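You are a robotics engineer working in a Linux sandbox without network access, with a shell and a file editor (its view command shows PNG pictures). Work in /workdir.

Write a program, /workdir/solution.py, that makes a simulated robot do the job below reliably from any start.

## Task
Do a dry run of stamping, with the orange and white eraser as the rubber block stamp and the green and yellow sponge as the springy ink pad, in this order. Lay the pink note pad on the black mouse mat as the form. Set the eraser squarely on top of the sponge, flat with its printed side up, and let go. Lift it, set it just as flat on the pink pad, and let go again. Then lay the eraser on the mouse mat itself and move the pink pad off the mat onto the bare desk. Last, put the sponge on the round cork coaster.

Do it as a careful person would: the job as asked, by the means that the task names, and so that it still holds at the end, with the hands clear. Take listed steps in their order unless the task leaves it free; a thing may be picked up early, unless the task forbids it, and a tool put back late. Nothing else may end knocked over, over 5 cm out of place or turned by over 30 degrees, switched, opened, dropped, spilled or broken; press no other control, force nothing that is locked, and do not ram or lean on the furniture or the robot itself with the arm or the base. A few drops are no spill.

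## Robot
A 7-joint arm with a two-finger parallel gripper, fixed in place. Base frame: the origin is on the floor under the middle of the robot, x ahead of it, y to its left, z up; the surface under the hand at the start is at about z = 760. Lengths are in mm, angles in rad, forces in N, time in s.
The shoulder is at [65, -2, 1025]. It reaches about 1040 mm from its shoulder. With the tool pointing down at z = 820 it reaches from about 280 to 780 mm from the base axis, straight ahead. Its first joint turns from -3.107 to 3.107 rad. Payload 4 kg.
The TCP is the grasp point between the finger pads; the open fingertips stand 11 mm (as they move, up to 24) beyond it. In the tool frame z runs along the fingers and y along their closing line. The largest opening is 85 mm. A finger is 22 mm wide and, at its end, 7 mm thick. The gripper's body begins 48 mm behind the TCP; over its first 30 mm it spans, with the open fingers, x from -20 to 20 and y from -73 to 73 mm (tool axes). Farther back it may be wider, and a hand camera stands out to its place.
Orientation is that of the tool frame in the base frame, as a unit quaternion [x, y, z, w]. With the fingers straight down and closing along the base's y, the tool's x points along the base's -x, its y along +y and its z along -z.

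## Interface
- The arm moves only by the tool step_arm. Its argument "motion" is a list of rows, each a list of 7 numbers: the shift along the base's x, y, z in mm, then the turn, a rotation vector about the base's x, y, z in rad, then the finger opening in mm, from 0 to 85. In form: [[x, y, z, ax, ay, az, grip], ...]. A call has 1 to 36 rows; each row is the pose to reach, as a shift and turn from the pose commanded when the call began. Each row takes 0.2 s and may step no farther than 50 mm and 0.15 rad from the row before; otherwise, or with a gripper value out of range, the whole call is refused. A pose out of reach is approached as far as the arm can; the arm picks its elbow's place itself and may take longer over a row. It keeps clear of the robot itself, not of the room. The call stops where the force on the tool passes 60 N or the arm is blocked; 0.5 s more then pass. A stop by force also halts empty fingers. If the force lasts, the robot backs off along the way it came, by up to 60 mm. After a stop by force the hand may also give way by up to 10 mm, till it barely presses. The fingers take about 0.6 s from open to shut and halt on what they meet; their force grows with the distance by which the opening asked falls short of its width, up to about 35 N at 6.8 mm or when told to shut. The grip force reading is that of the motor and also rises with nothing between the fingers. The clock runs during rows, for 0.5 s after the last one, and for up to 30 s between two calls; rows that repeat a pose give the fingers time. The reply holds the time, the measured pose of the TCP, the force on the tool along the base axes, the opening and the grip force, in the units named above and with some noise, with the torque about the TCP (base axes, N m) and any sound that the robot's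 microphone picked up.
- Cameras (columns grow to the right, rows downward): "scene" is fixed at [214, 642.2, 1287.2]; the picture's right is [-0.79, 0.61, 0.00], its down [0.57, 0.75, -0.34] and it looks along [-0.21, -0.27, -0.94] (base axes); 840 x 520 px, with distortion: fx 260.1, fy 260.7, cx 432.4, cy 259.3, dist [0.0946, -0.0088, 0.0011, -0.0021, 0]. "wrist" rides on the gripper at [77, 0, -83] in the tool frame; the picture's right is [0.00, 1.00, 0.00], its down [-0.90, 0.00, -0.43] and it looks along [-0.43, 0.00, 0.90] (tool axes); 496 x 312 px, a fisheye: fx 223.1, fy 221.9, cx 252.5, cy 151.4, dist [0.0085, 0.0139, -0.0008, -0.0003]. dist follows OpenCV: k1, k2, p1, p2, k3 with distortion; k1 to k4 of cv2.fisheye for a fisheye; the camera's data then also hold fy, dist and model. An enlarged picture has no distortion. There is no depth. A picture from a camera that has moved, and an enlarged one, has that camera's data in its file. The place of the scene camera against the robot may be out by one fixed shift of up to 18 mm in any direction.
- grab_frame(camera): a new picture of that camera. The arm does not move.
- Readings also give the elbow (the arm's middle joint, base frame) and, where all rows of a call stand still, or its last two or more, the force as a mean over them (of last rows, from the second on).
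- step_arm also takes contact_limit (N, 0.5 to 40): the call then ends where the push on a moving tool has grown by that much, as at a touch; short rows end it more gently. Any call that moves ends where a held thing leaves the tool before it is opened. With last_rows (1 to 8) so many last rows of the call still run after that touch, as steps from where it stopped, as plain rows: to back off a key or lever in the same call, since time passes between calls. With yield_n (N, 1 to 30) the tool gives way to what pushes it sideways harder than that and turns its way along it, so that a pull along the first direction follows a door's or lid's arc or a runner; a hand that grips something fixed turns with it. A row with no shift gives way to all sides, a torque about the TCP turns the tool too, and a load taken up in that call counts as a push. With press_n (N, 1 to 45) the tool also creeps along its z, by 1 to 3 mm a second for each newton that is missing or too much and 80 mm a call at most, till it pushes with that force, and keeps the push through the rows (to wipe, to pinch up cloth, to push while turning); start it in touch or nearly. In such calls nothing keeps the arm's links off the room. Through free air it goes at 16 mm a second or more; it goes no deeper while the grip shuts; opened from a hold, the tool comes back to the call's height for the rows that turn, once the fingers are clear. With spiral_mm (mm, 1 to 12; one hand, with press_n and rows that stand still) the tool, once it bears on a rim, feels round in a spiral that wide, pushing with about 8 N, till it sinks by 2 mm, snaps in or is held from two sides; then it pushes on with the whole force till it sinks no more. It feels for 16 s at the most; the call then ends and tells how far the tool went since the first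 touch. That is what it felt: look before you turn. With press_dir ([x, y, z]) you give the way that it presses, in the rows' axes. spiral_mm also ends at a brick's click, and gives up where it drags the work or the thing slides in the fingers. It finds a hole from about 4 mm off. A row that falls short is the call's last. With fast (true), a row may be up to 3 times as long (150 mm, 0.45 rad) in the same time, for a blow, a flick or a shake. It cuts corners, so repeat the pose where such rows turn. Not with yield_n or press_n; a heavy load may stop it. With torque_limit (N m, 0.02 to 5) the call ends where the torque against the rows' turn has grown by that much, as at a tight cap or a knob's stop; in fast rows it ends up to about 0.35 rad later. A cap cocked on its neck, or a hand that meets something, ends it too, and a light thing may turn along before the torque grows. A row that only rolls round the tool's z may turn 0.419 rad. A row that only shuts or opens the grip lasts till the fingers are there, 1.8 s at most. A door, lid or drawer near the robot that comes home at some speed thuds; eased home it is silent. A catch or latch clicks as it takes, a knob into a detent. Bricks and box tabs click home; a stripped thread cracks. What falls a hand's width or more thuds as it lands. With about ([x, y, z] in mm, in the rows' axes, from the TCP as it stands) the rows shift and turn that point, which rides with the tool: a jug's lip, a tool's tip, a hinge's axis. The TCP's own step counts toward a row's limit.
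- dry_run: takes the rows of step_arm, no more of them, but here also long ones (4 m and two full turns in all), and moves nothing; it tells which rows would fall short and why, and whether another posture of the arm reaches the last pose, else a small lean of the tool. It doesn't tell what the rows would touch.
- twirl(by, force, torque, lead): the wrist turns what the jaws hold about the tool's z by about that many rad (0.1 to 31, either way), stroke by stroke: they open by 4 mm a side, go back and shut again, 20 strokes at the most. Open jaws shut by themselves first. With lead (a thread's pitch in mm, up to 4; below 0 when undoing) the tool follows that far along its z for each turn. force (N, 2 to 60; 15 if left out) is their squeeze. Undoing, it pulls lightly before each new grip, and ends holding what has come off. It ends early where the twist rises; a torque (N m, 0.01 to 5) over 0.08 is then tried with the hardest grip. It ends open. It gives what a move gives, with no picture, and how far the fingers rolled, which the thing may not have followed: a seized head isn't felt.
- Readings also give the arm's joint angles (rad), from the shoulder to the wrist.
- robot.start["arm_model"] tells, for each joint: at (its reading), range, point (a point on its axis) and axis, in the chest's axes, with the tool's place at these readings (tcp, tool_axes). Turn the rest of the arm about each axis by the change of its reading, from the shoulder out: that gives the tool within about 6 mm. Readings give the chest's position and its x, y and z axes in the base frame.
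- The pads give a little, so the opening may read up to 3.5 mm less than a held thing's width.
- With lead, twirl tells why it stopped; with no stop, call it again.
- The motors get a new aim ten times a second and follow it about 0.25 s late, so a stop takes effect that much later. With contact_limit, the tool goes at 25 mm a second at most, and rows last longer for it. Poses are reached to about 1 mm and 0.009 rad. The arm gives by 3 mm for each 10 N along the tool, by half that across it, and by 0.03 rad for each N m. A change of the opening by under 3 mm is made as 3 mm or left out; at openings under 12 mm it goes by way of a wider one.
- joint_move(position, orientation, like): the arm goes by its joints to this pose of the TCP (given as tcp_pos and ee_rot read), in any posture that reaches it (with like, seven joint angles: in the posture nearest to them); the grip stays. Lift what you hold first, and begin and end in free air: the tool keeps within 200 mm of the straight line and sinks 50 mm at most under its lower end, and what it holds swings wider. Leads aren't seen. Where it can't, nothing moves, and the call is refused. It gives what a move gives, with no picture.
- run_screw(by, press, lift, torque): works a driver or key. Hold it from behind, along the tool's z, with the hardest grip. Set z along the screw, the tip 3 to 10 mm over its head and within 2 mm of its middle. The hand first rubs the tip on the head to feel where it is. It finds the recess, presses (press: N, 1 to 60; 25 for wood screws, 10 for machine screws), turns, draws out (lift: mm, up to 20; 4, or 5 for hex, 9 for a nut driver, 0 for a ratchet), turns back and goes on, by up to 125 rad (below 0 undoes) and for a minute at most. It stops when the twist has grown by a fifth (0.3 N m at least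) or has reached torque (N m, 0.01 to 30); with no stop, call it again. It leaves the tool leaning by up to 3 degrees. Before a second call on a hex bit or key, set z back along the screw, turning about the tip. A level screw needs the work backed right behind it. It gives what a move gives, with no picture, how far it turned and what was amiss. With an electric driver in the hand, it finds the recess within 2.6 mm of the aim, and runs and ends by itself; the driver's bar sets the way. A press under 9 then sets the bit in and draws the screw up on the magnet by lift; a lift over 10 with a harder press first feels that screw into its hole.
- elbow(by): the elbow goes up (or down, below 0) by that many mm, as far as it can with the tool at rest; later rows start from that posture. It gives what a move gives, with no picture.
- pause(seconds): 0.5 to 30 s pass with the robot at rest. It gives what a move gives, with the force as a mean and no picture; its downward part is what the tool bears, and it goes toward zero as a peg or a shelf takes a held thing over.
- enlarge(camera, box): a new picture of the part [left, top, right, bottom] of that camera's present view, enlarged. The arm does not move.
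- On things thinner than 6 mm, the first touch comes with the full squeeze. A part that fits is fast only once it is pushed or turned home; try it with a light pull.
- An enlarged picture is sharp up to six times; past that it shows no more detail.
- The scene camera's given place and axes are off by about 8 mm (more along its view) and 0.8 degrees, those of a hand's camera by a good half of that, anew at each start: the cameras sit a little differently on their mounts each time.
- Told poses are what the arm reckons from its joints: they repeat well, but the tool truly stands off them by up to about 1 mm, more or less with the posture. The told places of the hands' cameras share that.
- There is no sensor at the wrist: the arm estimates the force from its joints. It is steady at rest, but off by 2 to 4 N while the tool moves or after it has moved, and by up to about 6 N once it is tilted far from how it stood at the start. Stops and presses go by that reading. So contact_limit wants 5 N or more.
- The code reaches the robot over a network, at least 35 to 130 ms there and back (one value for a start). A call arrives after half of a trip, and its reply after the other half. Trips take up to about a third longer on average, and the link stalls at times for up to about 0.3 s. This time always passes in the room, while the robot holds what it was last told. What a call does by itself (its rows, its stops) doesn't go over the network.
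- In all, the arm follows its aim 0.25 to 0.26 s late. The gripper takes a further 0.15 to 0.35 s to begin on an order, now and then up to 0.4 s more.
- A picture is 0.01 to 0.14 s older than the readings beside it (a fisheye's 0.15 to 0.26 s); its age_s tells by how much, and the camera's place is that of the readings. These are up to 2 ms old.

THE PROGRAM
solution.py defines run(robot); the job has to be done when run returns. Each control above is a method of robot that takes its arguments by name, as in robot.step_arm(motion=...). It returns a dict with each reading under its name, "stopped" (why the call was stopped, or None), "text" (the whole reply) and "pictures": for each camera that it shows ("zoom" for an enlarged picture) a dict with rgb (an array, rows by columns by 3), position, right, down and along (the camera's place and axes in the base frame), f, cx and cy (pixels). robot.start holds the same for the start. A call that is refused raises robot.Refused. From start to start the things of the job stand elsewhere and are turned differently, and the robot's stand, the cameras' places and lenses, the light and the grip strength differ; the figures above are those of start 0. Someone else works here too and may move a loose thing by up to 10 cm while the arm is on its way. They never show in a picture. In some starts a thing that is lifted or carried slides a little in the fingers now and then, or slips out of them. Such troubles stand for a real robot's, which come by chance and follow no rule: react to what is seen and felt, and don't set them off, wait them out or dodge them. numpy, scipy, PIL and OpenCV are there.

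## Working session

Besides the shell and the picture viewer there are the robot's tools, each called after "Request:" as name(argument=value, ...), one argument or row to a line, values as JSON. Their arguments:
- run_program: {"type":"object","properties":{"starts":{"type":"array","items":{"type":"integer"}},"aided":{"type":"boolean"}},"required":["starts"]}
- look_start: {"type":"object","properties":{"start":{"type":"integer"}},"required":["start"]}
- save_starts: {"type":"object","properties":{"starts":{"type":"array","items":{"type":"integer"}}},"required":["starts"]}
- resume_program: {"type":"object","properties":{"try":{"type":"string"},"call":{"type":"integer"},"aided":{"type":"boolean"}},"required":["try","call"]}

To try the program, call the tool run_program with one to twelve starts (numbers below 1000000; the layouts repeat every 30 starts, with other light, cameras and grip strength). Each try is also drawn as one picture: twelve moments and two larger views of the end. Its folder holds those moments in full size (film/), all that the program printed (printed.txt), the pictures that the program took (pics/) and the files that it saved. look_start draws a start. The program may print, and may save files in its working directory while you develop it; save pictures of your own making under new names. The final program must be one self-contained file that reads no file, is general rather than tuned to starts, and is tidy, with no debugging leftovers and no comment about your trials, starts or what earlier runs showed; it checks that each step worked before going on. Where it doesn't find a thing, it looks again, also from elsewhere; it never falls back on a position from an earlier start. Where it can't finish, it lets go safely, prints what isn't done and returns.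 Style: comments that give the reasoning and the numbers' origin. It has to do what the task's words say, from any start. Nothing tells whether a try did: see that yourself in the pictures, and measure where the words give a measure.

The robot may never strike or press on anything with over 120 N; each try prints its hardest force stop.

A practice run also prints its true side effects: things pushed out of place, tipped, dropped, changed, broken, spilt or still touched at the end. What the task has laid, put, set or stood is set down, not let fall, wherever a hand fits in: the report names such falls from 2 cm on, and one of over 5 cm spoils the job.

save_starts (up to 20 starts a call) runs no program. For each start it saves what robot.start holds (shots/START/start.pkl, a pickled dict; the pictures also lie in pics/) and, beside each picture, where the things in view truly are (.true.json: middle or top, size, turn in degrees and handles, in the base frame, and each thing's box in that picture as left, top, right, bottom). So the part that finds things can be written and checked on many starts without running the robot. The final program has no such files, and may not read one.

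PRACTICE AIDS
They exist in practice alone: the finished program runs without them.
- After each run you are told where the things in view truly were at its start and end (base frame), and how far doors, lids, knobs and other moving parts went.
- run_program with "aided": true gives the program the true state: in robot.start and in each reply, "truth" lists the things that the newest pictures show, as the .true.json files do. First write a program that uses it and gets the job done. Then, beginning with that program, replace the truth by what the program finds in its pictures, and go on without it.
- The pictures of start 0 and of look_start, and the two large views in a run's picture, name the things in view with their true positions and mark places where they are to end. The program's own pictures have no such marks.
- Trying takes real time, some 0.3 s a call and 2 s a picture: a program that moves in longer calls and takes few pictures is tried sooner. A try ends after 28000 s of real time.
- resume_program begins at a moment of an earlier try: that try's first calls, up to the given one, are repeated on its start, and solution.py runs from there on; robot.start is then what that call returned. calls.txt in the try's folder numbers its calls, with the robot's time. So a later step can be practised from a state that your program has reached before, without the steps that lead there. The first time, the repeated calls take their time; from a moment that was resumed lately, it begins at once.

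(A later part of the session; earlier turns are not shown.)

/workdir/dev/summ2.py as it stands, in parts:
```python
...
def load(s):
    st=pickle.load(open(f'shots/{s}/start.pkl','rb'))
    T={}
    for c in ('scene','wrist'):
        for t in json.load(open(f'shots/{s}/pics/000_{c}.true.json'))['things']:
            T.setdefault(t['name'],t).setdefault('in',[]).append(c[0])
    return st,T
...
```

View /workdir/dev/m0.png

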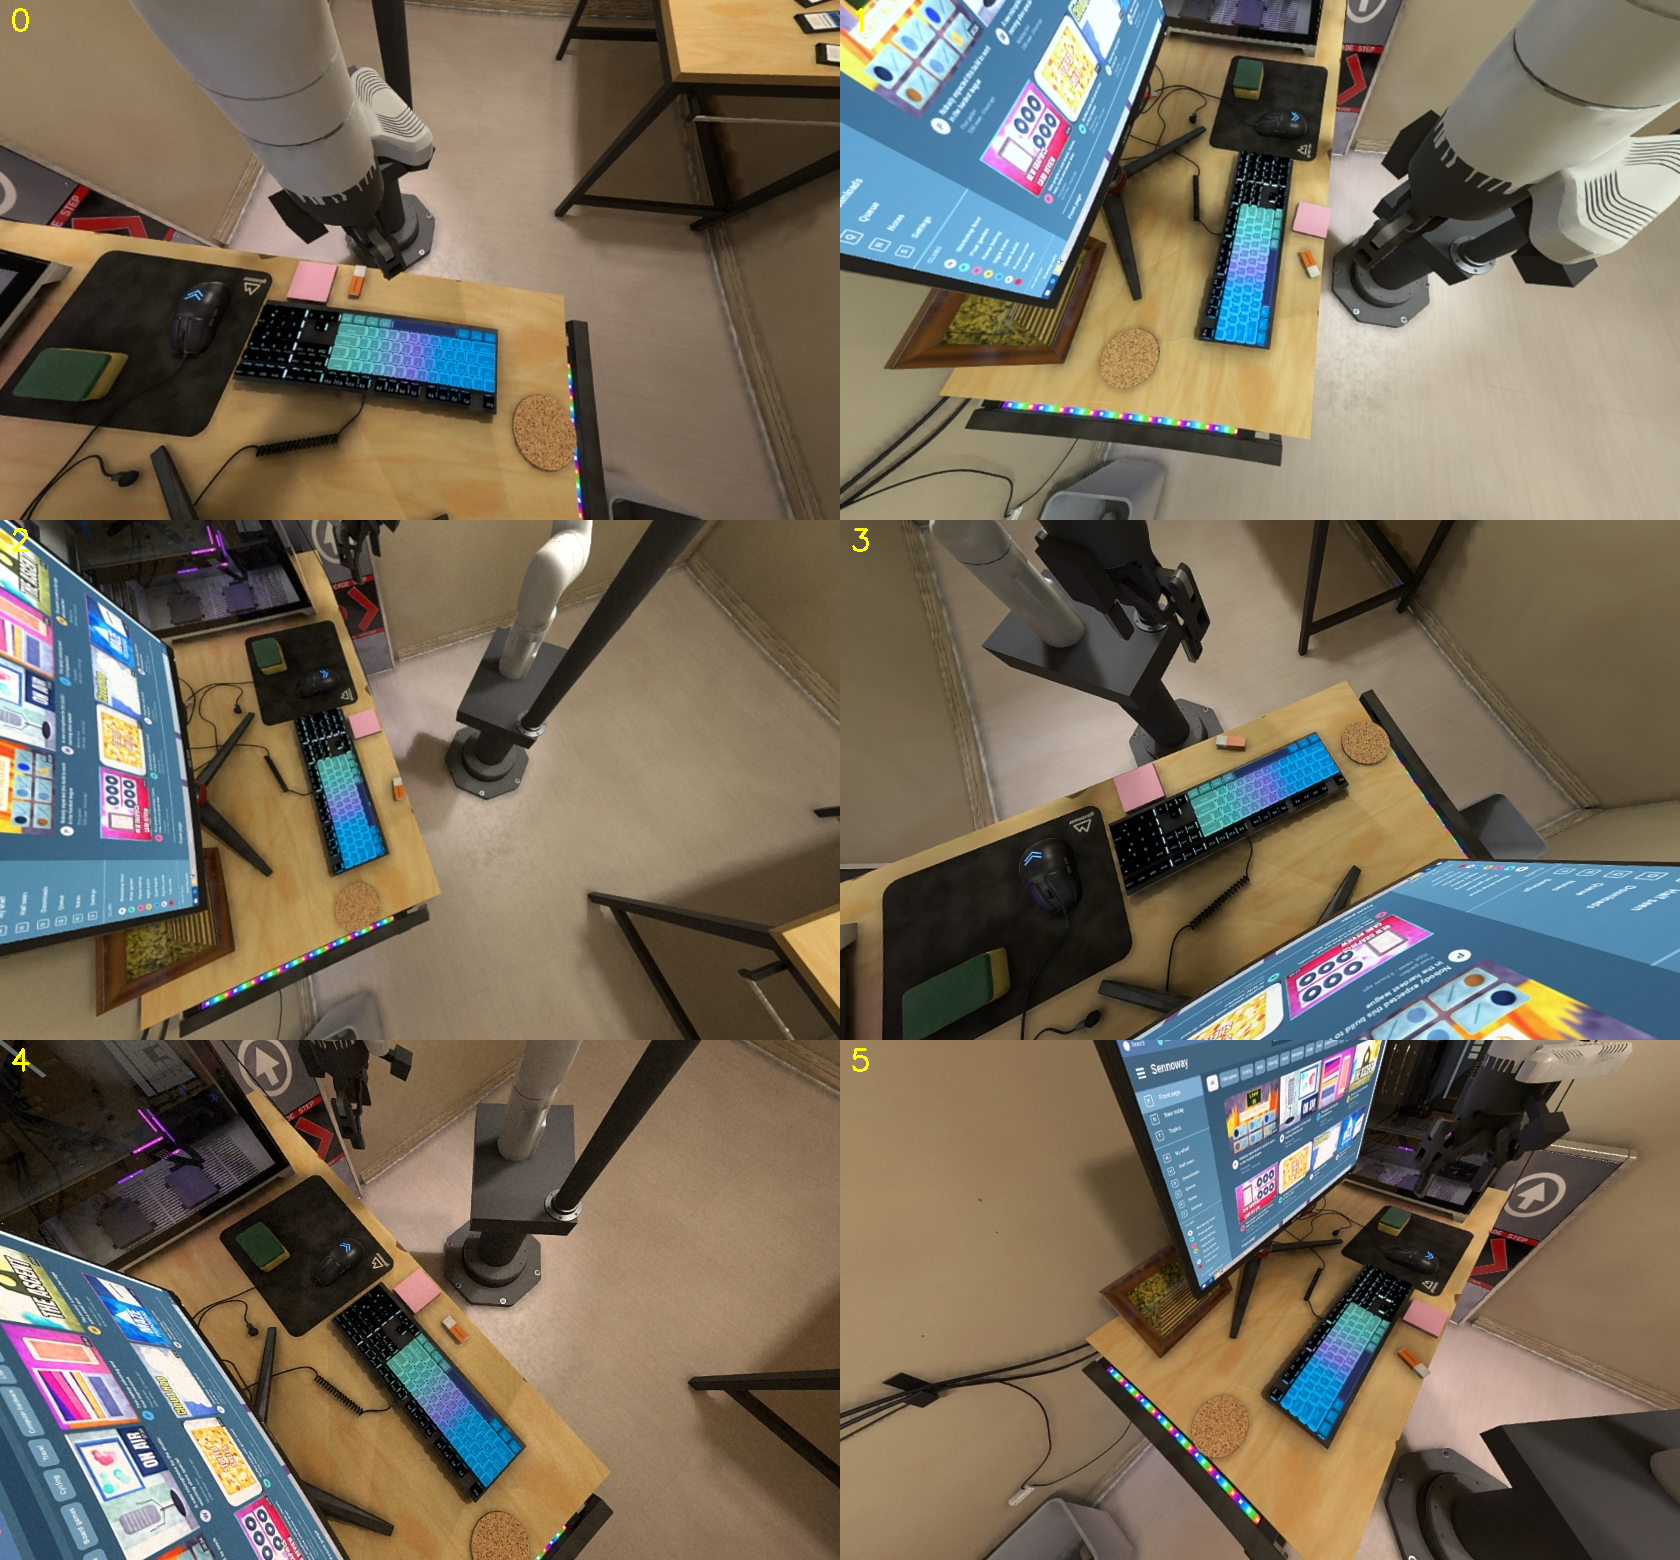

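View /workdir/dev/m1.png

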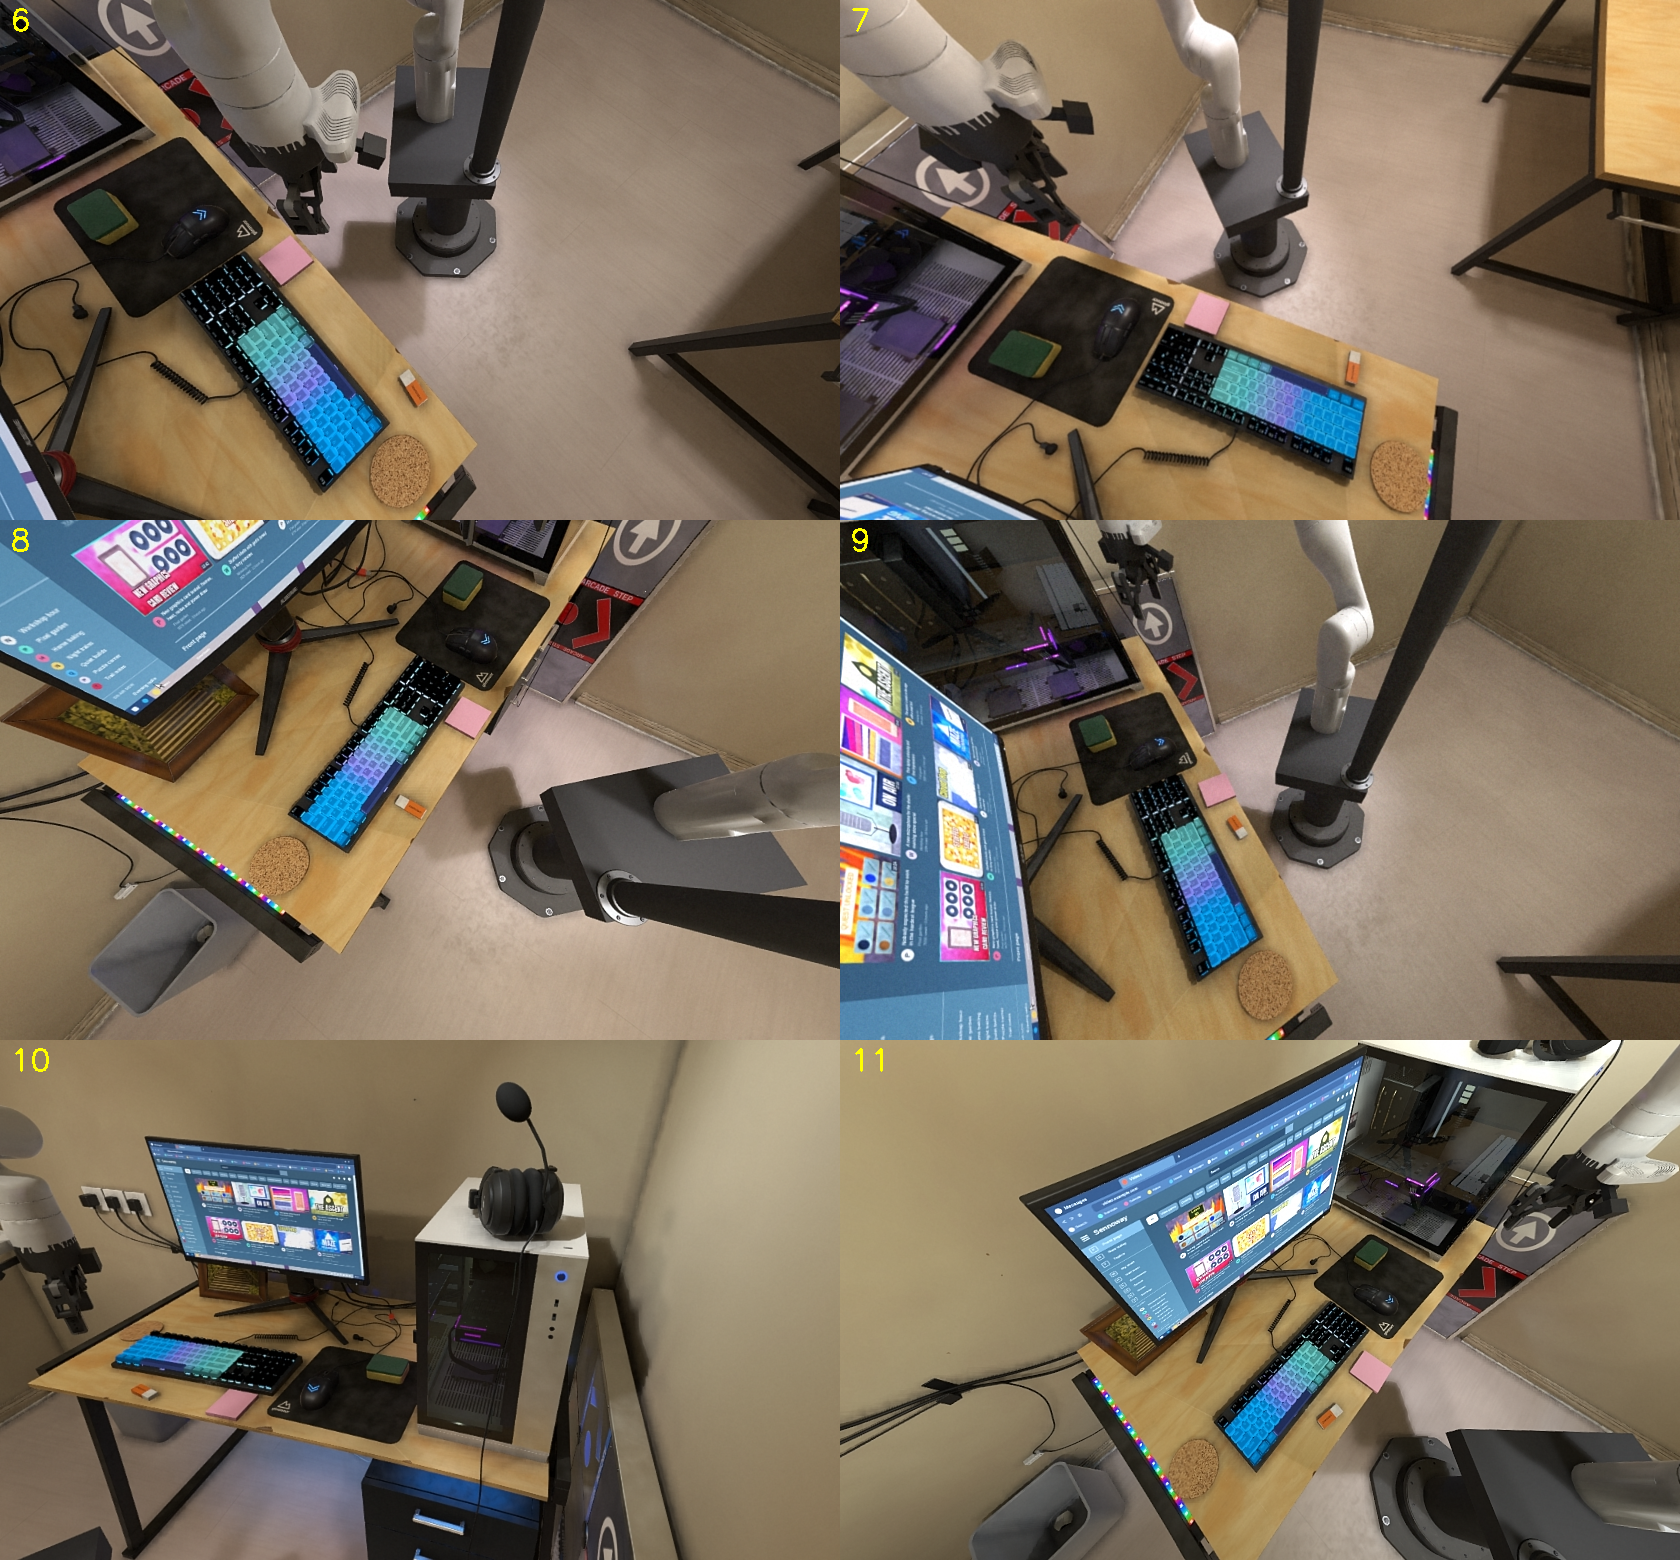

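View /workdir/dev/m3.png

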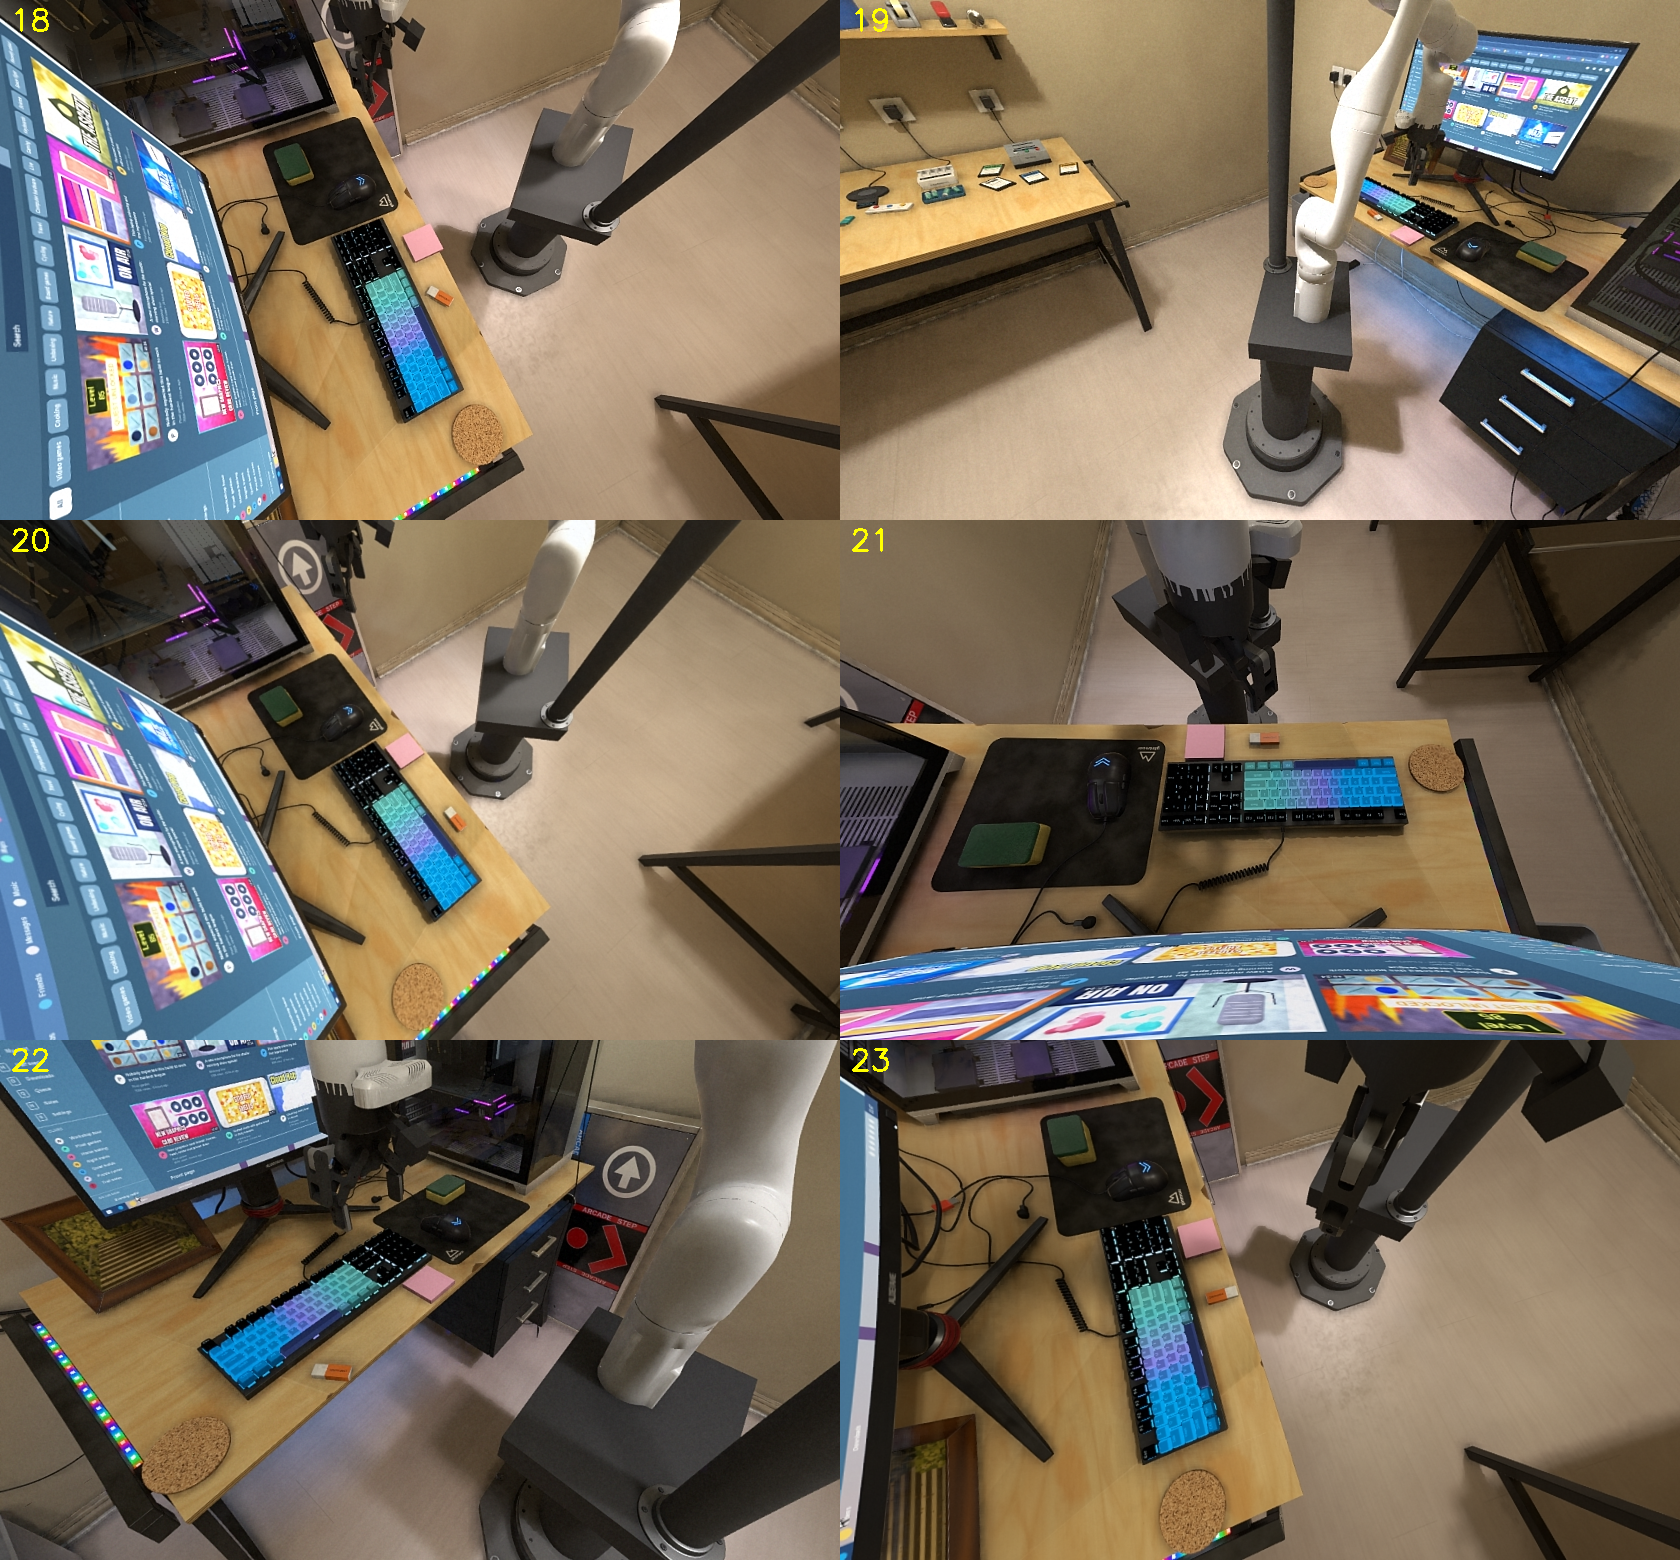

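```bash
cd /workdir
python3 - <<'E'
import sys; sys.path.insert(0,'dev')
from summ2 import *
for s in range(30):
    st,T=load(s); p=st['tcp_pos']; w=st['pictures']['wrist']
    print(s,np.round(np.arctan2(p[1],p[0]-60),2),st['joint angles'],p[2],w['f'],w['cx'],w['cy'],np.round(w['position']-np.array(p),1), st['chest position'])
E
cat > solution.py <<'E'
import numpy as np, pickle, time
from scipy.spatial.transform import Rotation as Rot
def run(robot):
    st=robot.start
    log=[]
    def show(n,r):
        print('==',n); print(r['text']); print({k:{a:(b if a!='rgb' else b.shape) for a,b in v.items()} for k,v in r.get('pictures',{}).items()}, [k for k in r])
        log.append((n,r))
    show('step',robot.step_arm(motion=[[20,0,0,0,0,0,85],[40,0,0,0,0,0,85]]))
    show('grab',robot.grab_frame(camera='wrist'))
    show('enl',robot.enlarge(camera='wrist',box=[100,50,400,250]))
    show('enl',robot.enlarge(camera='wrist',box=[150,130,250,230]))
    show('enl',robot.enlarge(camera='wrist',box=[0,0,496,312]))
    show('enl',robot.enlarge(camera='scene',box=[0,230,420,470]))
    show('dry',robot.dry_run(motion=[[0,0,0,0,0,1.5,85],[0,0,0,0,0,3.0,85],[0,500,0,0,0,3.0,85]]))
    show('dry',robot.dry_run(motion=[[0,0,0,0,0,-1.5,85],[0,0,0,0,0,-3.0,85]]))
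    show('pause',robot.pause(seconds=0.5))
    pickle.dump(log,open('log.pkl','wb'))
E
```

```text
0 1.3 [1.255, 0.513, -0.073, 1.408, 0.038, 1.22, 1.81] 974.8 223.1 252.5 151.4 [-77.    0.1  82.3] [-0.2, 0.0, 1024.9]
1 1.58 [1.55, 0.379, -0.042, 1.482, 0.017, 1.279, 1.553] 1016.6 223.1 252.5 151.4 [-77.1  -0.2  82.6] [-0.1, -0.0, 1024.9]
2 0.29 [-0.323, 0.417, -0.873, 1.658, 0.34, 1.222, 2.522] 997.1 223.1 252.5 151.4 [-77.3   0.1  82.7] [0.0, -0.1, 1024.8]
3 1.27 [1.222, 0.351, -0.065, 1.578, 0.024, 1.211, 1.852] 1000.8 223.1 252.5 151.4 [-77.2  -0.9  82.6] [-0.1, -0.1, 1025.0]
4 0.53 [0.042, 0.279, -0.62, 1.789, 0.18, 1.127, 2.424] 986.9 223.1 252.5 151.4 [-76.8  -0.7  82.7] [0.0, -0.0, 1024.9]
5 0.66 [0.56, 0.457, -0.155, 1.262, 0.07, 1.428, 2.433] 1048.6 223.1 252.5 151.4 [-77.   -0.3  82.7] [0.1, 0.0, 1024.9]
6 1.24 [1.199, 0.33, -0.052, 1.534, 0.017, 1.278, 1.888] 1022.7 223.1 252.5 151.4 [-76.9   0.5  82.8] [0.0, -0.0, 1024.9]
7 0.72 [0.571, 0.253, -0.187, 1.471, 0.047, 1.422, 2.382] 1076.5 223.1 252.5 151.4 [-76.7  -0.2  82.9] [-0.0, -0.1, 1024.8]
8 0.7 [0.688, 0.456, -0.01, 1.26, 0.005, 1.426, 2.443] 1047.9 223.1 252.5 151.4 [-76.5   0.4  82.5] [-0.0, -0.1, 1025.0]
9 -0.02 [-0.553, 0.611, -0.942, 1.37, 0.489, 1.403, 2.761] 1013.6 223.1 252.5 151.4 [-77.    0.3  82.7] [-0.2, -0.0, 1024.8]
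10 1.27 [1.218, 0.4, -0.072, 1.424, 0.028, 1.319, 1.85] 1025.0 223.1 252.5 151.4 [-76.6   0.3  82.9] [-0.0, 0.0, 1024.8]
11 0.12 [-0.415, 0.623, -0.946, 1.396, 0.503, 1.375, 2.606] 1001.7 223.1 252.5 151.4 [-76.9   0.2  82.7] [0.2, -0.2, 1024.8]
12 0.8 [0.787, 0.267, -0.009, 1.557, 0.002, 1.318, 2.346] 1042.3 223.1 252.5 151.4 [-76.5  -0.1  82.6] [-0.1, 0.3, 1024.8]
13 0.11 [-0.424, 0.611, -0.939, 1.374, 0.489, 1.398, 2.634] 1011.6 223.1 252.5 151.4 [-77.    0.   82.9] [0.0, 0.1, 1024.7]
14 0.62 [0.506, 0.459, -0.187, 1.272, 0.084, 1.417, 2.456] 1045.5 223.1 252.5 151.4 [-76.6  -0.2  82.9] [0.2, -0.1, 1024.7]
15 0.26 [-0.515, 0.428, -1.154, 1.506, 0.389, 1.463, 2.494] 1068.8 223.1 252.5 151.4 [-77.1  -0.3  82.9] [-0.1, -0.1, 1024.8]
16 1.73 [1.655, 0.384, -0.11, 1.365, 0.042, 1.395, 1.379] 1050.9 223.1 252.5 151.4 [-77.2   0.1  82.7] [-0.1, -0.3, 1024.7]
17 0.23 [-0.728, 0.403, -1.375, 1.58, 0.396, 1.487, 2.477] 1080.8 223.1 252.5 151.4 [-76.4  -0.1  82.6] [-0.1, -0.2, 1024.6]
18 0.39 [-0.019, 0.56, -0.684, 1.408, 0.356, 1.299, 2.456] 991.6 223.1 252.5 151.4 [-76.6   0.4  82.8] [-0.0, -0.2, 1025.0]
19 0.95 [0.939, 0.33, -0.014, 1.669, 0.005, 1.143, 2.187] 983.1 223.1 252.5 151.4 [-77.3   0.1  82.7] [0.1, 0.0, 1024.8]
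20 0.3 [-0.321, 0.445, -0.913, 1.578, 0.361, 1.295, 2.499] 1014.1 223.1 252.5 151.4 [-76.4  -0.2  82.8] [-0.1, 0.0, 1024.8]
21 1.17 [1.164, 0.424, 0.003, 1.543, -0.002, 1.175, 1.981] 977.5 223.1 252.5 151.4 [-77.1  -0.3  82.8] [0.0, 0.0, 1024.7]
22 0.5 [-0.007, 0.337, -0.684, 1.623, 0.22, 1.262, 2.424] 1019.5 223.1 252.5 151.4 [-76.1   0.2  82.8] [0.1, -0.1, 1024.9]
23 1.57 [1.578, 0.351, 0.014, 1.379, -0.003, 1.41, 1.578] 1060.6 223.1 252.5 151.4 [-77.8  -0.5  82.4] [0.1, 0.0, 1024.9]
24 1.51 [1.499, 0.422, -0.016, 1.471, 0.007, 1.246, 1.627] 999.3 223.1 252.5 151.4 [-77.8  -0.2  82.1] [-0.1, -0.0, 1024.8]
25 1.69 [1.672, 0.464, -0.017, 1.445, 0.009, 1.232, 1.45] 987.2 223.1 252.5 151.4 [-76.4   0.1  82.6] [0.1, 0.0, 1024.8]
26 0.85 [0.754, 0.227, -0.115, 1.74, 0.028, 1.176, 2.265] 1004.8 223.1 252.5 151.4 [-76.8   0.6  82.6] [0.1, -0.0, 1025.0]
27 0.53 [0.168, 0.435, -0.515, 1.618, 0.227, 1.15, 2.403] 971.2 223.1 252.5 151.4 [-76.4   0.   82.8] [0.1, 0.0, 1024.9]
28 1.06 [1.051, 0.314, -0.002, 1.587, 0.002, 1.243, 2.087] 1014.2 223.1 252.5 151.4 [-76.8  -0.2  82.5] [-0.1, -0.2, 1024.8]
29 1.73 [1.663, 0.394, -0.089, 1.431, 0.033, 1.316, 1.389] 1025.5 223.1 252.5 151.4 [-76.8  -0.4  82.9] [-0.1, -0.1, 1024.7]
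```

Request:
run_program(
  starts=[0],
  aided=true,
)

```text
start 0: the program ran to its end; ended at 2 s after 9 calls; force stops 0; side effects: none; picture: runs/003_start0/film.png
truly, at the start (base frame, mm): sticky notes middle [315.0, 385.0, 765.0], turned -45.0 degrees; mouse mat middle [575.0, 304.0, 761.0], turned -46.0 degrees; eraser middle [244.0, 437.0, 766.0], turned -136.0 degrees; sponge middle [665.0, 311.0, 779.0]; plywood desk top [565.0, 495.0, 760.0], turned -45.0 degrees; coaster middle [127.0, 839.0, 763.0], turned 56.0 degrees; second alt key middle [243.0, 546.0, 785.0], slid to -0.0 (shut 0.0, open 4.0); fn key middle [260.0, 529.0, 785.0], slid to -0.0 (shut 0.0, open 4.0); menu key middle [277.0, 513.0, 785.0], slid to -0.0 (shut 0.0, open 4.0); dot key middle [258.0, 558.0, 786.0], slid to -0.0 (shut 0.0, open 4.0); slash key middle [272.0, 545.0, 786.0], slid to -0.0 (shut 0.0, open 4.0); comma key middle [245.0, 571.0, 786.0], slid to -0.0 (shut 0.0, open 4.0); second ctrl key middle [294.0, 496.0, 785.0], slid to -0.0 (shut 0.0, open 4.0); m key middle [231.0, 585.0, 786.0], slid to -0.0 (shut 0.0, open 4.0); second shift key middle [297.0, 520.0, 786.0], slid to -0.0 (shut 0.0, open 4.0); space key middle [192.0, 596.0, 785.0], slid to -0.0 (shut 0.0, open 4.0)
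truly, at the end (base frame, mm): sticky notes middle [315.0, 385.0, 765.0], turned -45.0 degrees; mouse mat middle [575.0, 304.0, 761.0], turned -46.0 degrees; eraser middle [244.0, 437.0, 766.0], turned -136.0 degrees; sponge middle [665.0, 311.0, 779.0]; plywood desk top [565.0, 495.0, 760.0], turned -45.0 degrees; coaster middle [127.0, 839.0, 763.0], turned 56.0 degrees; menu key middle [277.0, 513.0, 785.0], slid to -0.0 (shut 0.0, open 4.0); fn key middle [260.0, 529.0, 785.0], slid to -0.0 (shut 0.0, open 4.0); second ctrl key middle [294.0, 496.0, 785.0], slid to -0.0 (shut 0.0, open 4.0); second alt key middle [243.0, 546.0, 785.0], slid to -0.0 (shut 0.0, open 4.0); slash key middle [272.0, 545.0, 786.0], slid to -0.0 (shut 0.0, open 4.0); second shift key middle [297.0, 520.0, 786.0], slid to -0.0 (shut 0.0, open 4.0); dot key middle [258.0, 558.0, 786.0], slid to -0.0 (shut 0.0, open 4.0); left key middle [313.0, 478.0, 785.0], slid to -0.0 (shut 0.0, open 4.0); quote key middle [292.0, 551.0, 787.0], slid to -0.0 (shut 0.0, open 4.0); comma key middle [245.0, 571.0, 786.0], slid to -0.0 (shut 0.0, open 4.0)
truly, parts that move: second alt key slides from 0 (shut) to 4 (open) mm: -0 at the start, -0 to -0 on the way, -0 at the end; fn key slides from 0 (shut) to 4 (open) mm: -0 at the start, -0 to -0 on the way, -0 at the end; menu key slides from 0 (shut) to 4 (open) mm: -0 at the start, -0 to -0 on the way, -0 at the end; dot key slides from 0 (shut) to 4 (open) mm: -0 at the start, -0 to -0 on the way, -0 at the end; slash key slides from 0 (shut) to 4 (open) mm: -0 at the start, -0 to -0 on the way, -0 at the end; comma key slides from 0 (shut) to 4 (open) mm: -0 at the start, -0 to -0 on the way, -0 at the end; second ctrl key slides from 0 (shut)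 to 4 (open) mm: -0 at the start, -0 to -0 on the way, -0 at the end; m key slides from 0 (shut) to 4 (open) mm: -0 at the start, -0 to -0 on the way, -0 at the end
83.3, 1057.8]), 'right': array([-0.0012,  1.    ,  0.0011]), 'down': array([9.028e-01, 5.000e-04, 4.301e-01]), 'along': array([ 0.4301,  0.0016, -0.9028]), 'f': 288.7, 'cx': 253.5, 'cy': 250.6, 'age_s': 0.162, 'rgb': (496, 496, 3)}} ['stopped', 'text', '1.29 times; it has an f, cx and cy of its own', 'truth', 'pictures']
== enl
4.40 times; it has an f, cx and cy of its own
{'zoom': {'position': array([ 155.7,  483.3, 1057.7]), 'right': array([-0.0011,  1.    ,  0.001 ]), 'down': array([9.027e-01, 5.000e-04, 4.303e-01]), 'along': array([ 0.4303,  0.0014, -0.9027]), 'f': 982.0, 'cx': 506.9, 'cy': 103.5, 'age_s': 0.155, 'rgb': (496, 496, 3)}} ['stopped', 'text', '4.40 times; it has an f, cx and cy of its own', 'truth', 'pictures']
== enl
0.52 times; it has an f, cx and cy of its own
{'zoom': {'position': array([ 155.6,  483.3, 1057.6]), 'right': array([-1.1e-03,  1.0e+00,  8.0e-04]), 'down': array([9.025e-01, 6.000e-04, 4.307e-01]), 'along': array([ 0.4307,  0.0012, -0.9025]), 'f': 115.6, 'cx': 247.8, 'cy': 247.8, 'age_s': 0.166, 'rgb': (496, 496, 3)}} ['stopped', 'text', '0.52 times; it has an f, cx and cy of its own', 'truth', 'pictures']
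== enl
2.27 times; it has an f, cx and cy of its own
{'zoom': {'position': array([ 214. ,  642.2, 1287.2]), 'right': array([-0.7946,  0.6071,  0.    ]), 'down': array([ 0.5698,  0.7458, -0.345 ]), 'along': array([-0.2095, -0.2741, -0.9386]), 'f': 591.4, 'cx': 854.7, 'cy': 66.3, 'age_s': 0.014, 'rgb': (519, 840, 3)}} ['stopped', 'text', '2.27 times; it has an f, cx and cy of its own', 'truth', 'pictures']
== dry
would fall short: row 2, 3 (row 2: joint 6, 7 at its end (1 is at the shoulder); short by 2.0 mm and 0.942 rad; no clear posture reaches the last pose from here)
{} ['stopped', 'text', 'would fall short', 'truth', 'pictures']
== dry
every row is in reach
{} ['stopped', 'text', 'every row is in reach', 'truth', 'pictures']
== pause
clock: 2.5
tcp_pos: [232.1, 483.0, 974.8]
ee_rot: [-0.001, 1.0, 0.0, 0.0]
ft_force: [-0.4, 0.6, 0.8]
mean force: [-0.45, 0.54, 0.78]
wrist_torque: [-0.24, -0.01, -0.04]
grip_width: 85.2
grip_force: 0.2
joint angles: [1.18, 0.539, -0.075, 1.361, 0.04, 1.241, 1.885]
elbow: [146.9, 198.1, 1386.0]
chest position: [-0.2, 0.0, 1024.9]
chest axes: [[1.0, 0.0, 0.0], [0.0, 1.0, 0.0], [0.0, 0.0, 1.0]]
{} ['stopped', 'text', 'clock', 'tcp_pos', 'ee_rot', 'ft_force', 'mean force', 'wrist_torque', 'grip_width', 'grip_force', 'joint angles', 'elbow', 'chest position', 'chest axes', 'truth', 'pictures']
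```

```bash
cd /workdir; ls -R runs/003_start0 | head -40; head -c 3000 runs/003_start0/printed.txt; cat runs/003_start0/calls.txt
```

```text
runs/003_start0:
calls.txt
film
film.png
log.pkl
pics
printed.txt
solution.py

runs/003_start0/film:
00_0s.png
01_0s.png
02_0s.png
03_0s.png
04_0s.png
05_0s.png
06_2s.png
07_2s.png
08_2s.png
09_2s.png
10_2s.png
11_2s.png

runs/003_start0/pics:
000_scene.json
000_scene.png
000_wrist.json
000_wrist.png
002_wrist.json
002_wrist.png
003_zoom.json
003_zoom.png
004_zoom.json
004_zoom.png
005_zoom.json
005_zoom.png
006_zoom.json
006_zoom.png
== step
clock: 1.0
tcp_pos: [232.2, 483.2, 975.0]
ee_rot: [-0.001, 1.0, 0.001, -0.001]
ft_force: [-0.6, 0.5, 0.4]
wrist_torque: [-0.21, -0.03, -0.07]
grip_width: 85.2
grip_force: 0.1
joint angles: [1.178, 0.541, -0.077, 1.361, 0.038, 1.241, 1.888]
elbow: [148.0, 197.9, 1386.0]
joints allow a turn about the tool's z of: [5.76, -1.92]
chest position: [-0.2, 0.0, 1024.9]
chest axes: [[1.0, 0.0, 0.0], [0.0, 1.0, 0.0], [0.0, 0.0, 1.0]]
{} ['stopped', 'text', 'clock', 'tcp_pos', 'ee_rot', 'ft_force', 'wrist_torque', 'grip_width', 'grip_force', 'joint angles', 'elbow', "joints allow a turn about the tool's z of", 'chest position', 'chest axes', 'truth', 'pictures']
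== grab
taken
{'wrist': {'position': array([ 155.8,  483.3, 1058. ]), 'right': array([-0.0014,  1.    ,  0.0013]), 'down': array([9.029e-01, 6.000e-04, 4.299e-01]), 'along': array([ 0.4299,  0.0019, -0.9029]), 'f': 223.1, 'cx': 252.5, 'cy': 151.4, 'fy': 221.9, 'dist': array([ 0.0085,  0.0139, -0.0008, -0.0003]), 'model': 'fisheye', 'age_s': 0.168, 'rgb': (312, 496, 3)}} ['stopped', 'text', 'taken', 'truth', 'pictures']
== enl
1.29 times; it has an f, cx and cy of its own
{'zoom': {'position': array([ 155.8,  483.3, 1057.8]), 'right': array([-0.0012,  1.    ,  0.0011]), 'down': array([9.028e-01, 5.000e-04, 4.301e-01]), 'along': array([ 0.4301,  0.0016, -0.9028]), 'f': 288.7, 'cx': 253.5, 'cy': 250.6, 'age_s': 0.162, 'rgb': (496, 496, 3)}} ['stopped', 'text', '1.29 times; it has an f, cx and cy of its own', 'truth', 'pictures']
== enl
4.40 times; it has an f, cx and cy of its own
{'zoom': {'position': array([ 155.7,  483.3, 1057.7]), 'right': array([-0.0011,  1.    ,  0.001 ]), 'down': array([9.027e-01, 5.000e-04, 4.303e-01]), 'along': array([ 0.4303,  0.0014, -0.9027]), 'f': 982.0, 'cx': 506.9, 'cy': 103.5, 'age_s': 0.155, 'rgb': (496, 496, 3)}} ['stopped', 'text', '4.40 times; it has an f, cx and cy of its own', 'truth', 'pictures']
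== enl
0.52 times; it has an f, cx and cy of its own
{'zoom': {'position': array([ 155.6,  483.3, 1057.6]), 'right': array([-1.1e-03,  1.0e+00,  8.0e-04]), 'down': array([9.025e-01, 6.000e-04, 4.307e-01]), 'along': array([ 0.4307,  0.0012, -0.9025]), 'f': 115.6, 'cx': 247.8, 'cy': 247.8, 'age_s': 0.166, 'rgb': (496, 496, 3)}} ['stopped', 'text', '0.52 times; it has an f, cx and cy of its own', 'truth', 'pictures']
== enl
2.27 times; it has an f, cx and cy of its own
{'zoom': {'position': array([ 214. ,  642.2, 1287.2]), 'right': array([-0.7946,  0.6071,  0.    ]), 'down': array([ 0.5698,  0.7458, -0.345 ]), 'along': array([-0.2095, -0.2741, -0.9386]), 'f': 591.4, 'cx': 854.7, 'cy': 66.3, 'age_s': 0.014, 'rgb': (519, 840, 3)}} ['stopped', 'text', '2.27 times; it has an f, cx and cy of its own', 'truth', 'pictures']
== dry
would fall short: row 2, 3 (row 2: joint 6, 7 at its end (1 is at the shoulder); short by 2.0 mm and 0.942 rad; no clear posture reaches the last pose from here)
{} ['stopped', 'text', 'would fall short', 'truth', 'pictures']
== dry
every row is i1 1.0 s step_arm
2 1.0 s grab_frame
3 1.1 s enlarge
4 1.1 s enlarge
5 1.2 s enlarge
6 1.3 s enlarge
7 1.4 s dry_run
8 1.4 s dry_run
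9 2.5 s pause
```

```bash
cd /workdir
cat > dev/armlib.py <<'E'
import numpy as np, pickle, time
from scipy.spatial.transform import Rotation as Rot
def wrap(a): return (a+np.pi)%(2*np.pi)-np.pi
def tool_axes(yaw, lean):
    c,s=np.cos(yaw),np.sin(yaw)
    x=np.array([c*np.cos(lean),s*np.cos(lean),np.sin(lean)]); z=np.array([c*np.sin(lean),s*np.sin(lean),-np.cos(lean)])
    return np.column_stack([x,np.cross(z,x),z])
SH=np.array([60.,0,1025])
def azim(p): return np.arctan2(p[1]-SH[1],p[0]-SH[0])
class Arm:
    def __init__(s,robot):
        s.robot=robot; s.grip=85.; s.take(robot.start); s.log=[]
    def take(s,r):
        s.r=r; s.pos=np.array(r['tcp_pos']); s.R=Rot.from_quat(r['ee_rot']).as_matrix()
        y=np.arctan2(s.R[0,1],-s.R[1,1]); a=azim(s.pos)+r['joint angles'][6]
        s.yaw=a+wrap(y-a); s.lean=np.arctan2(s.R[2,0],-s.R[2,2])
    def go(s,pos,yaw=None,lean=None,grip=None,step=40,**kw):
        pos=np.array(pos,float)
        yaw=s.yaw if yaw is None else azim(pos)+wrap(yaw-azim(pos))
        lean=s.lean if lean is None else lean
        if grip is not None: s.grip=grip
        n=int(max(1,np.ceil(np.linalg.norm(pos-s.pos)/step),np.ceil(np.hypot(yaw-s.yaw,lean-s.lean)/0.13)))
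        rows=[]
        for t in np.arange(1,n+1)/n:
            R=tool_axes(s.yaw+t*(yaw-s.yaw),s.lean+t*(lean-s.lean))
            rows.append([*(t*(pos-s.pos)),*Rot.from_matrix(R@s.R.T).as_rotvec(),s.grip])
        r=s.robot.step_arm(motion=[[float(v) for v in q] for q in rows[:36]],**kw); s.take(r)
        if r['stopped']: print('stopped:',r['stopped'])
        return r
    def fingers(s,w):
        s.grip=w; r=s.robot.step_arm(motion=[[0,0,0,0,0,0,w]]); s.take(r); return r
    def pic(s,name,box=None,cam='wrist'):
        r=s.robot.grab_frame(camera=cam) if box is None else s.robot.enlarge(camera=cam,box=box)
        s.log.append(dict(name=name,pic=list(r['pictures'].values())[0],truth=r.get('truth'),read={k:v for k,v in s.r.items() if k not in('pictures','truth')}))
        return r
    def view(s,p,h,yaw,lean=0.445):
        R=tool_axes(yaw,lean); al=R@np.array([-.43,0,.9]); c=np.array(p)-al*h
        return s.go(c-R@np.array([77,0,-83.]),yaw,lean)
E
cp dev/armlib.py solution.py; cat >> solution.py <<'E'
def run(robot):
    A=Arm(robot); T={t['name']:t for t in robot.start['truth']}
    d=T['plywood desk']; a=np.radians(d['yaw']); U=np.array([np.cos(a),np.sin(a),0]); V=np.array([-np.sin(a),np.cos(a),0]); O=np.array(d['top'])
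    D=lambda u,v,z=0: O+u*U+v*V+[0,0,z]
    P=lambda n: np.array(T[n]['centre'])
    A.go(D(-100,-300,240))
    A.view(D(-100,-170),330,a+np.pi/2); A.pic('over'); A.pic('overL',[20,30,240,250]); A.pic('overR',[260,30,480,250])
    A.view(D(150,-170),290,a+np.pi/2); A.pic('mat'); A.pic('matz',[120,10,380,270])
    A.view(P('sticky notes'),200,a+np.pi/2); A.pic('pad'); A.pic('padz',[170,70,330,230])
    A.view(P('eraser'),200,a+np.pi/2);  A.pic('erz',[190,90,310,210])
    A.go(D(-400,-250,150))
    c=P('coaster'); A.view(c,230,azim(c),0.8); A.pic('co'); A.pic('coz',[160,60,340,240])
    A.go(D(-300,-250,150))
    # fingertip lengths by touch
    p=D(190,-190,60)
    A.go(p+[0,0,60],a+np.pi/2,0)
    for lean,w in [(0,85),(0,76),(0,60),(0,40),(0,22),(0.44,22),(0.6,60)]:
        A.go(p,a+np.pi/2 if lean==0 else a,lean,grip=w); A.go(p-[0,0,22],step=20)
        if w in (85,22):
            A.pic('side',cam='scene'); A.pic('fing')
        r=A.go(p-[0,0,52],step=2,contact_limit=6)
        r2=robot.pause(seconds=0.5)
        print(lean,w,r['tcp_pos'],r['ft_force'],r['grip_width'],'|',r2['tcp_pos'],r2['mean force'])
        A.go(p)
    pickle.dump(A.log,open('log.pkl','wb'))
E
```

```text
(no output)
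```

Request:
run_program(
  starts=[10],
  aided=true,
)

```text
start 10: the program ran to its end; ended at 78 s after 60 calls; force stops 0; side effects: none; picture: runs/004_start10/film.png
truly, at the start (base frame, mm): sticky notes middle [385.0, 386.0, 765.0], turned -45.0 degrees; mouse mat middle [646.0, 304.0, 761.0], turned -46.0 degrees; eraser middle [222.0, 529.0, 766.0], turned -57.0 degrees; sponge middle [735.0, 311.0, 779.0]; plywood desk top [636.0, 495.0, 760.0], turned -45.0 degrees; coaster middle [210.0, 834.0, 763.0], turned 49.0 degrees; second alt key middle [314.0, 546.0, 785.0], slid to -0.0 (shut 0.0, open 4.0); fn key middle [331.0, 529.0, 785.0], slid to -0.0 (shut 0.0, open 4.0); space key middle [263.0, 596.0, 785.0], slid to -0.0 (shut 0.0, open 4.0); menu key middle [348.0, 513.0, 785.0], slid to -0.0 (shut 0.0, open 4.0); comma key middle [315.0, 571.0, 786.0], slid to -0.0 (shut 0.0, open 4.0); dot key middle [329.0, 558.0, 786.0], slid to -0.0 (shut 0.0, open 4.0); m key middle [302.0, 585.0, 786.0], slid to -0.0 (shut 0.0, open 4.0); slash key middle [343.0, 545.0, 786.0], slid to -0.0 (shut 0.0, open 4.0); second ctrl key middle [365.0, 496.0, 785.0], slid to -0.0 (shut 0.0, open 4.0); n key middle [288.0, 598.0, 786.0], slid to -0.0 (shut 0.0, open 4.0)
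truly, at the end (base frame, mm): sticky notes middle [385.0, 386.0, 765.0], turned -45.0 degrees; mouse mat middle [646.0, 304.0, 761.0], turned -46.0 degrees; eraser middle [222.0, 529.0, 766.0], turned -57.0 degrees; sponge middle [736.0, 312.0, 779.0]; coaster middle [210.0, 834.0, 763.0], turned 49.0 degrees; computer mouse middle [568.0, 329.0, 783.0], turned -45.0 degrees; left mouse button middle [578.0, 365.0, 789.0], slid to -0.0 (shut 0.0, open 1.0); number pad enter key middle [475.0, 401.0, 786.0], slid to -0.0 (shut 0.0, open 4.0); number pad plus key middle [502.0, 428.0, 788.0], slid to -0.0 (shut 0.0, open 4.0); number pad minus key middle [522.0, 449.0, 790.0], slid to -0.0 (shut 0.0, open 4.0); number pad dot key middle [455.0, 408.0, 785.0], slid to -0.0 (shut 0.0, open 4.0); number pad three key middle [468.0, 421.0, 786.0], slid to -0.0 (shut 0.0, open 4.0); lock key middle [539.0, 466.0, 791.0], slid to -0.0 (shut 0.0, open 4.0); number pad six key middle [482.0, 435.0, 787.0], slid to -0.0 (shut 0.0, open 4.0); number pad nine key middle [495.0, 448.0, 788.0], slid to -0.0 (shut 0.0, open 4.0); number pad star key middle [508.0, 462.0, 790.0], slid to -0.0 (shut 0.0, open 4.0)
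truly, parts that move: second alt key slides from 0 (shut) to 4 (open) mm: -0 at the start, -0 to -0 on the way, -0 at the end; fn key slides from 0 (shut) to 4 (open) mm: -0 at the start, -0 to -0 on the way, -0 at the end; space key slides from 0 (shut) to 4 (open) mm: -0 at the start, -0 to -0 on the way, -0 at the end; menu key slides from 0 (shut) to 4 (open) mm: -0 at the start, -0 to -0 on the way, -0 at the end; comma key slides from 0 (shut) to 4 (open) mm: -0 at the start, -0 to -0 on the way, -0 at the end; dot key slides from 0 (shut) to 4 (open) mm: -0 at the start, -0 to -0 on the way, -0 at the end; m key slides from 0 (shut) to 4 (open) mm: -0 at the start, -0 to -0 on the way, -0 at the end; slash key slides from 0 (shut) to 4 (open) mm: -0 at the start, -0 to -0 on the way, -0 at the end
stopped: stopped in row 15: the force on the tool changed by as much as was asked; the commanded pose now lies on the row's line, as far along as the tool got
0 85 [636.2, 226.2, 773.4] [1.8, 0.1, 2.0] 85.3 | [636.2, 226.3, 773.5] [1.7, -0.01, 1.77]
stopped: stopped in row 15: the force on the tool changed by as much as was asked; the commanded pose now lies on the row's line, as far along as the tool got
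0 76 [635.9, 226.2, 776.6] [0.5, -0.6, 1.3] 76.3 | [636.0, 226.3, 776.6] [0.34, -0.76, 1.16]
stopped: stopped in row 11: the force on the tool changed by as much as was asked; the commanded pose now lies on the row's line, as far along as the tool got
0 60 [635.9, 226.2, 781.3] [0.4, -1.1, 1.4] 60.5 | [635.9, 226.2, 781.3] [0.34, -1.11, 1.0]
stopped: stopped in row 10: the force on the tool changed by as much as was asked; the commanded pose now lies on the row's line, as far along as the tool got
0 40 [636.6, 226.1, 785.1] [-0.1, 0.3, 0.5] 40.0 | [636.8, 226.2, 785.1] [-0.02, 0.35, 0.14]
stopped: stopped in row 9: the force on the tool changed by as much as was asked; the commanded pose now lies on the row's line, as far along as the tool got
0 22 [636.2, 226.4, 786.6] [0.6, -0.4, 1.4] 22.0 | [636.3, 226.5, 786.7] [0.59, -0.37, 1.03]
stopped: stopped in row 8: the force on the tool changed by as much as was asked; the commanded pose now lies on the row's line, as far along as the tool got
0.44 22 [636.3, 226.0, 789.0] [0.0, 0.7, 0.8] 22.0 | [636.3, 226.0, 789.0] [0.07, 0.73, 0.5]
stopped: stopped in row 11: the force on the tool changed by as much as was asked; the commanded pose now lies on the row's line, as far along as the tool got
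0.6 60 [636.2, 226.5, 784.0] [0.6, 1.3, 1.1] 60.5 | [636.3, 226.4, 784.1] [0.61, 1.35, 0.9]
```

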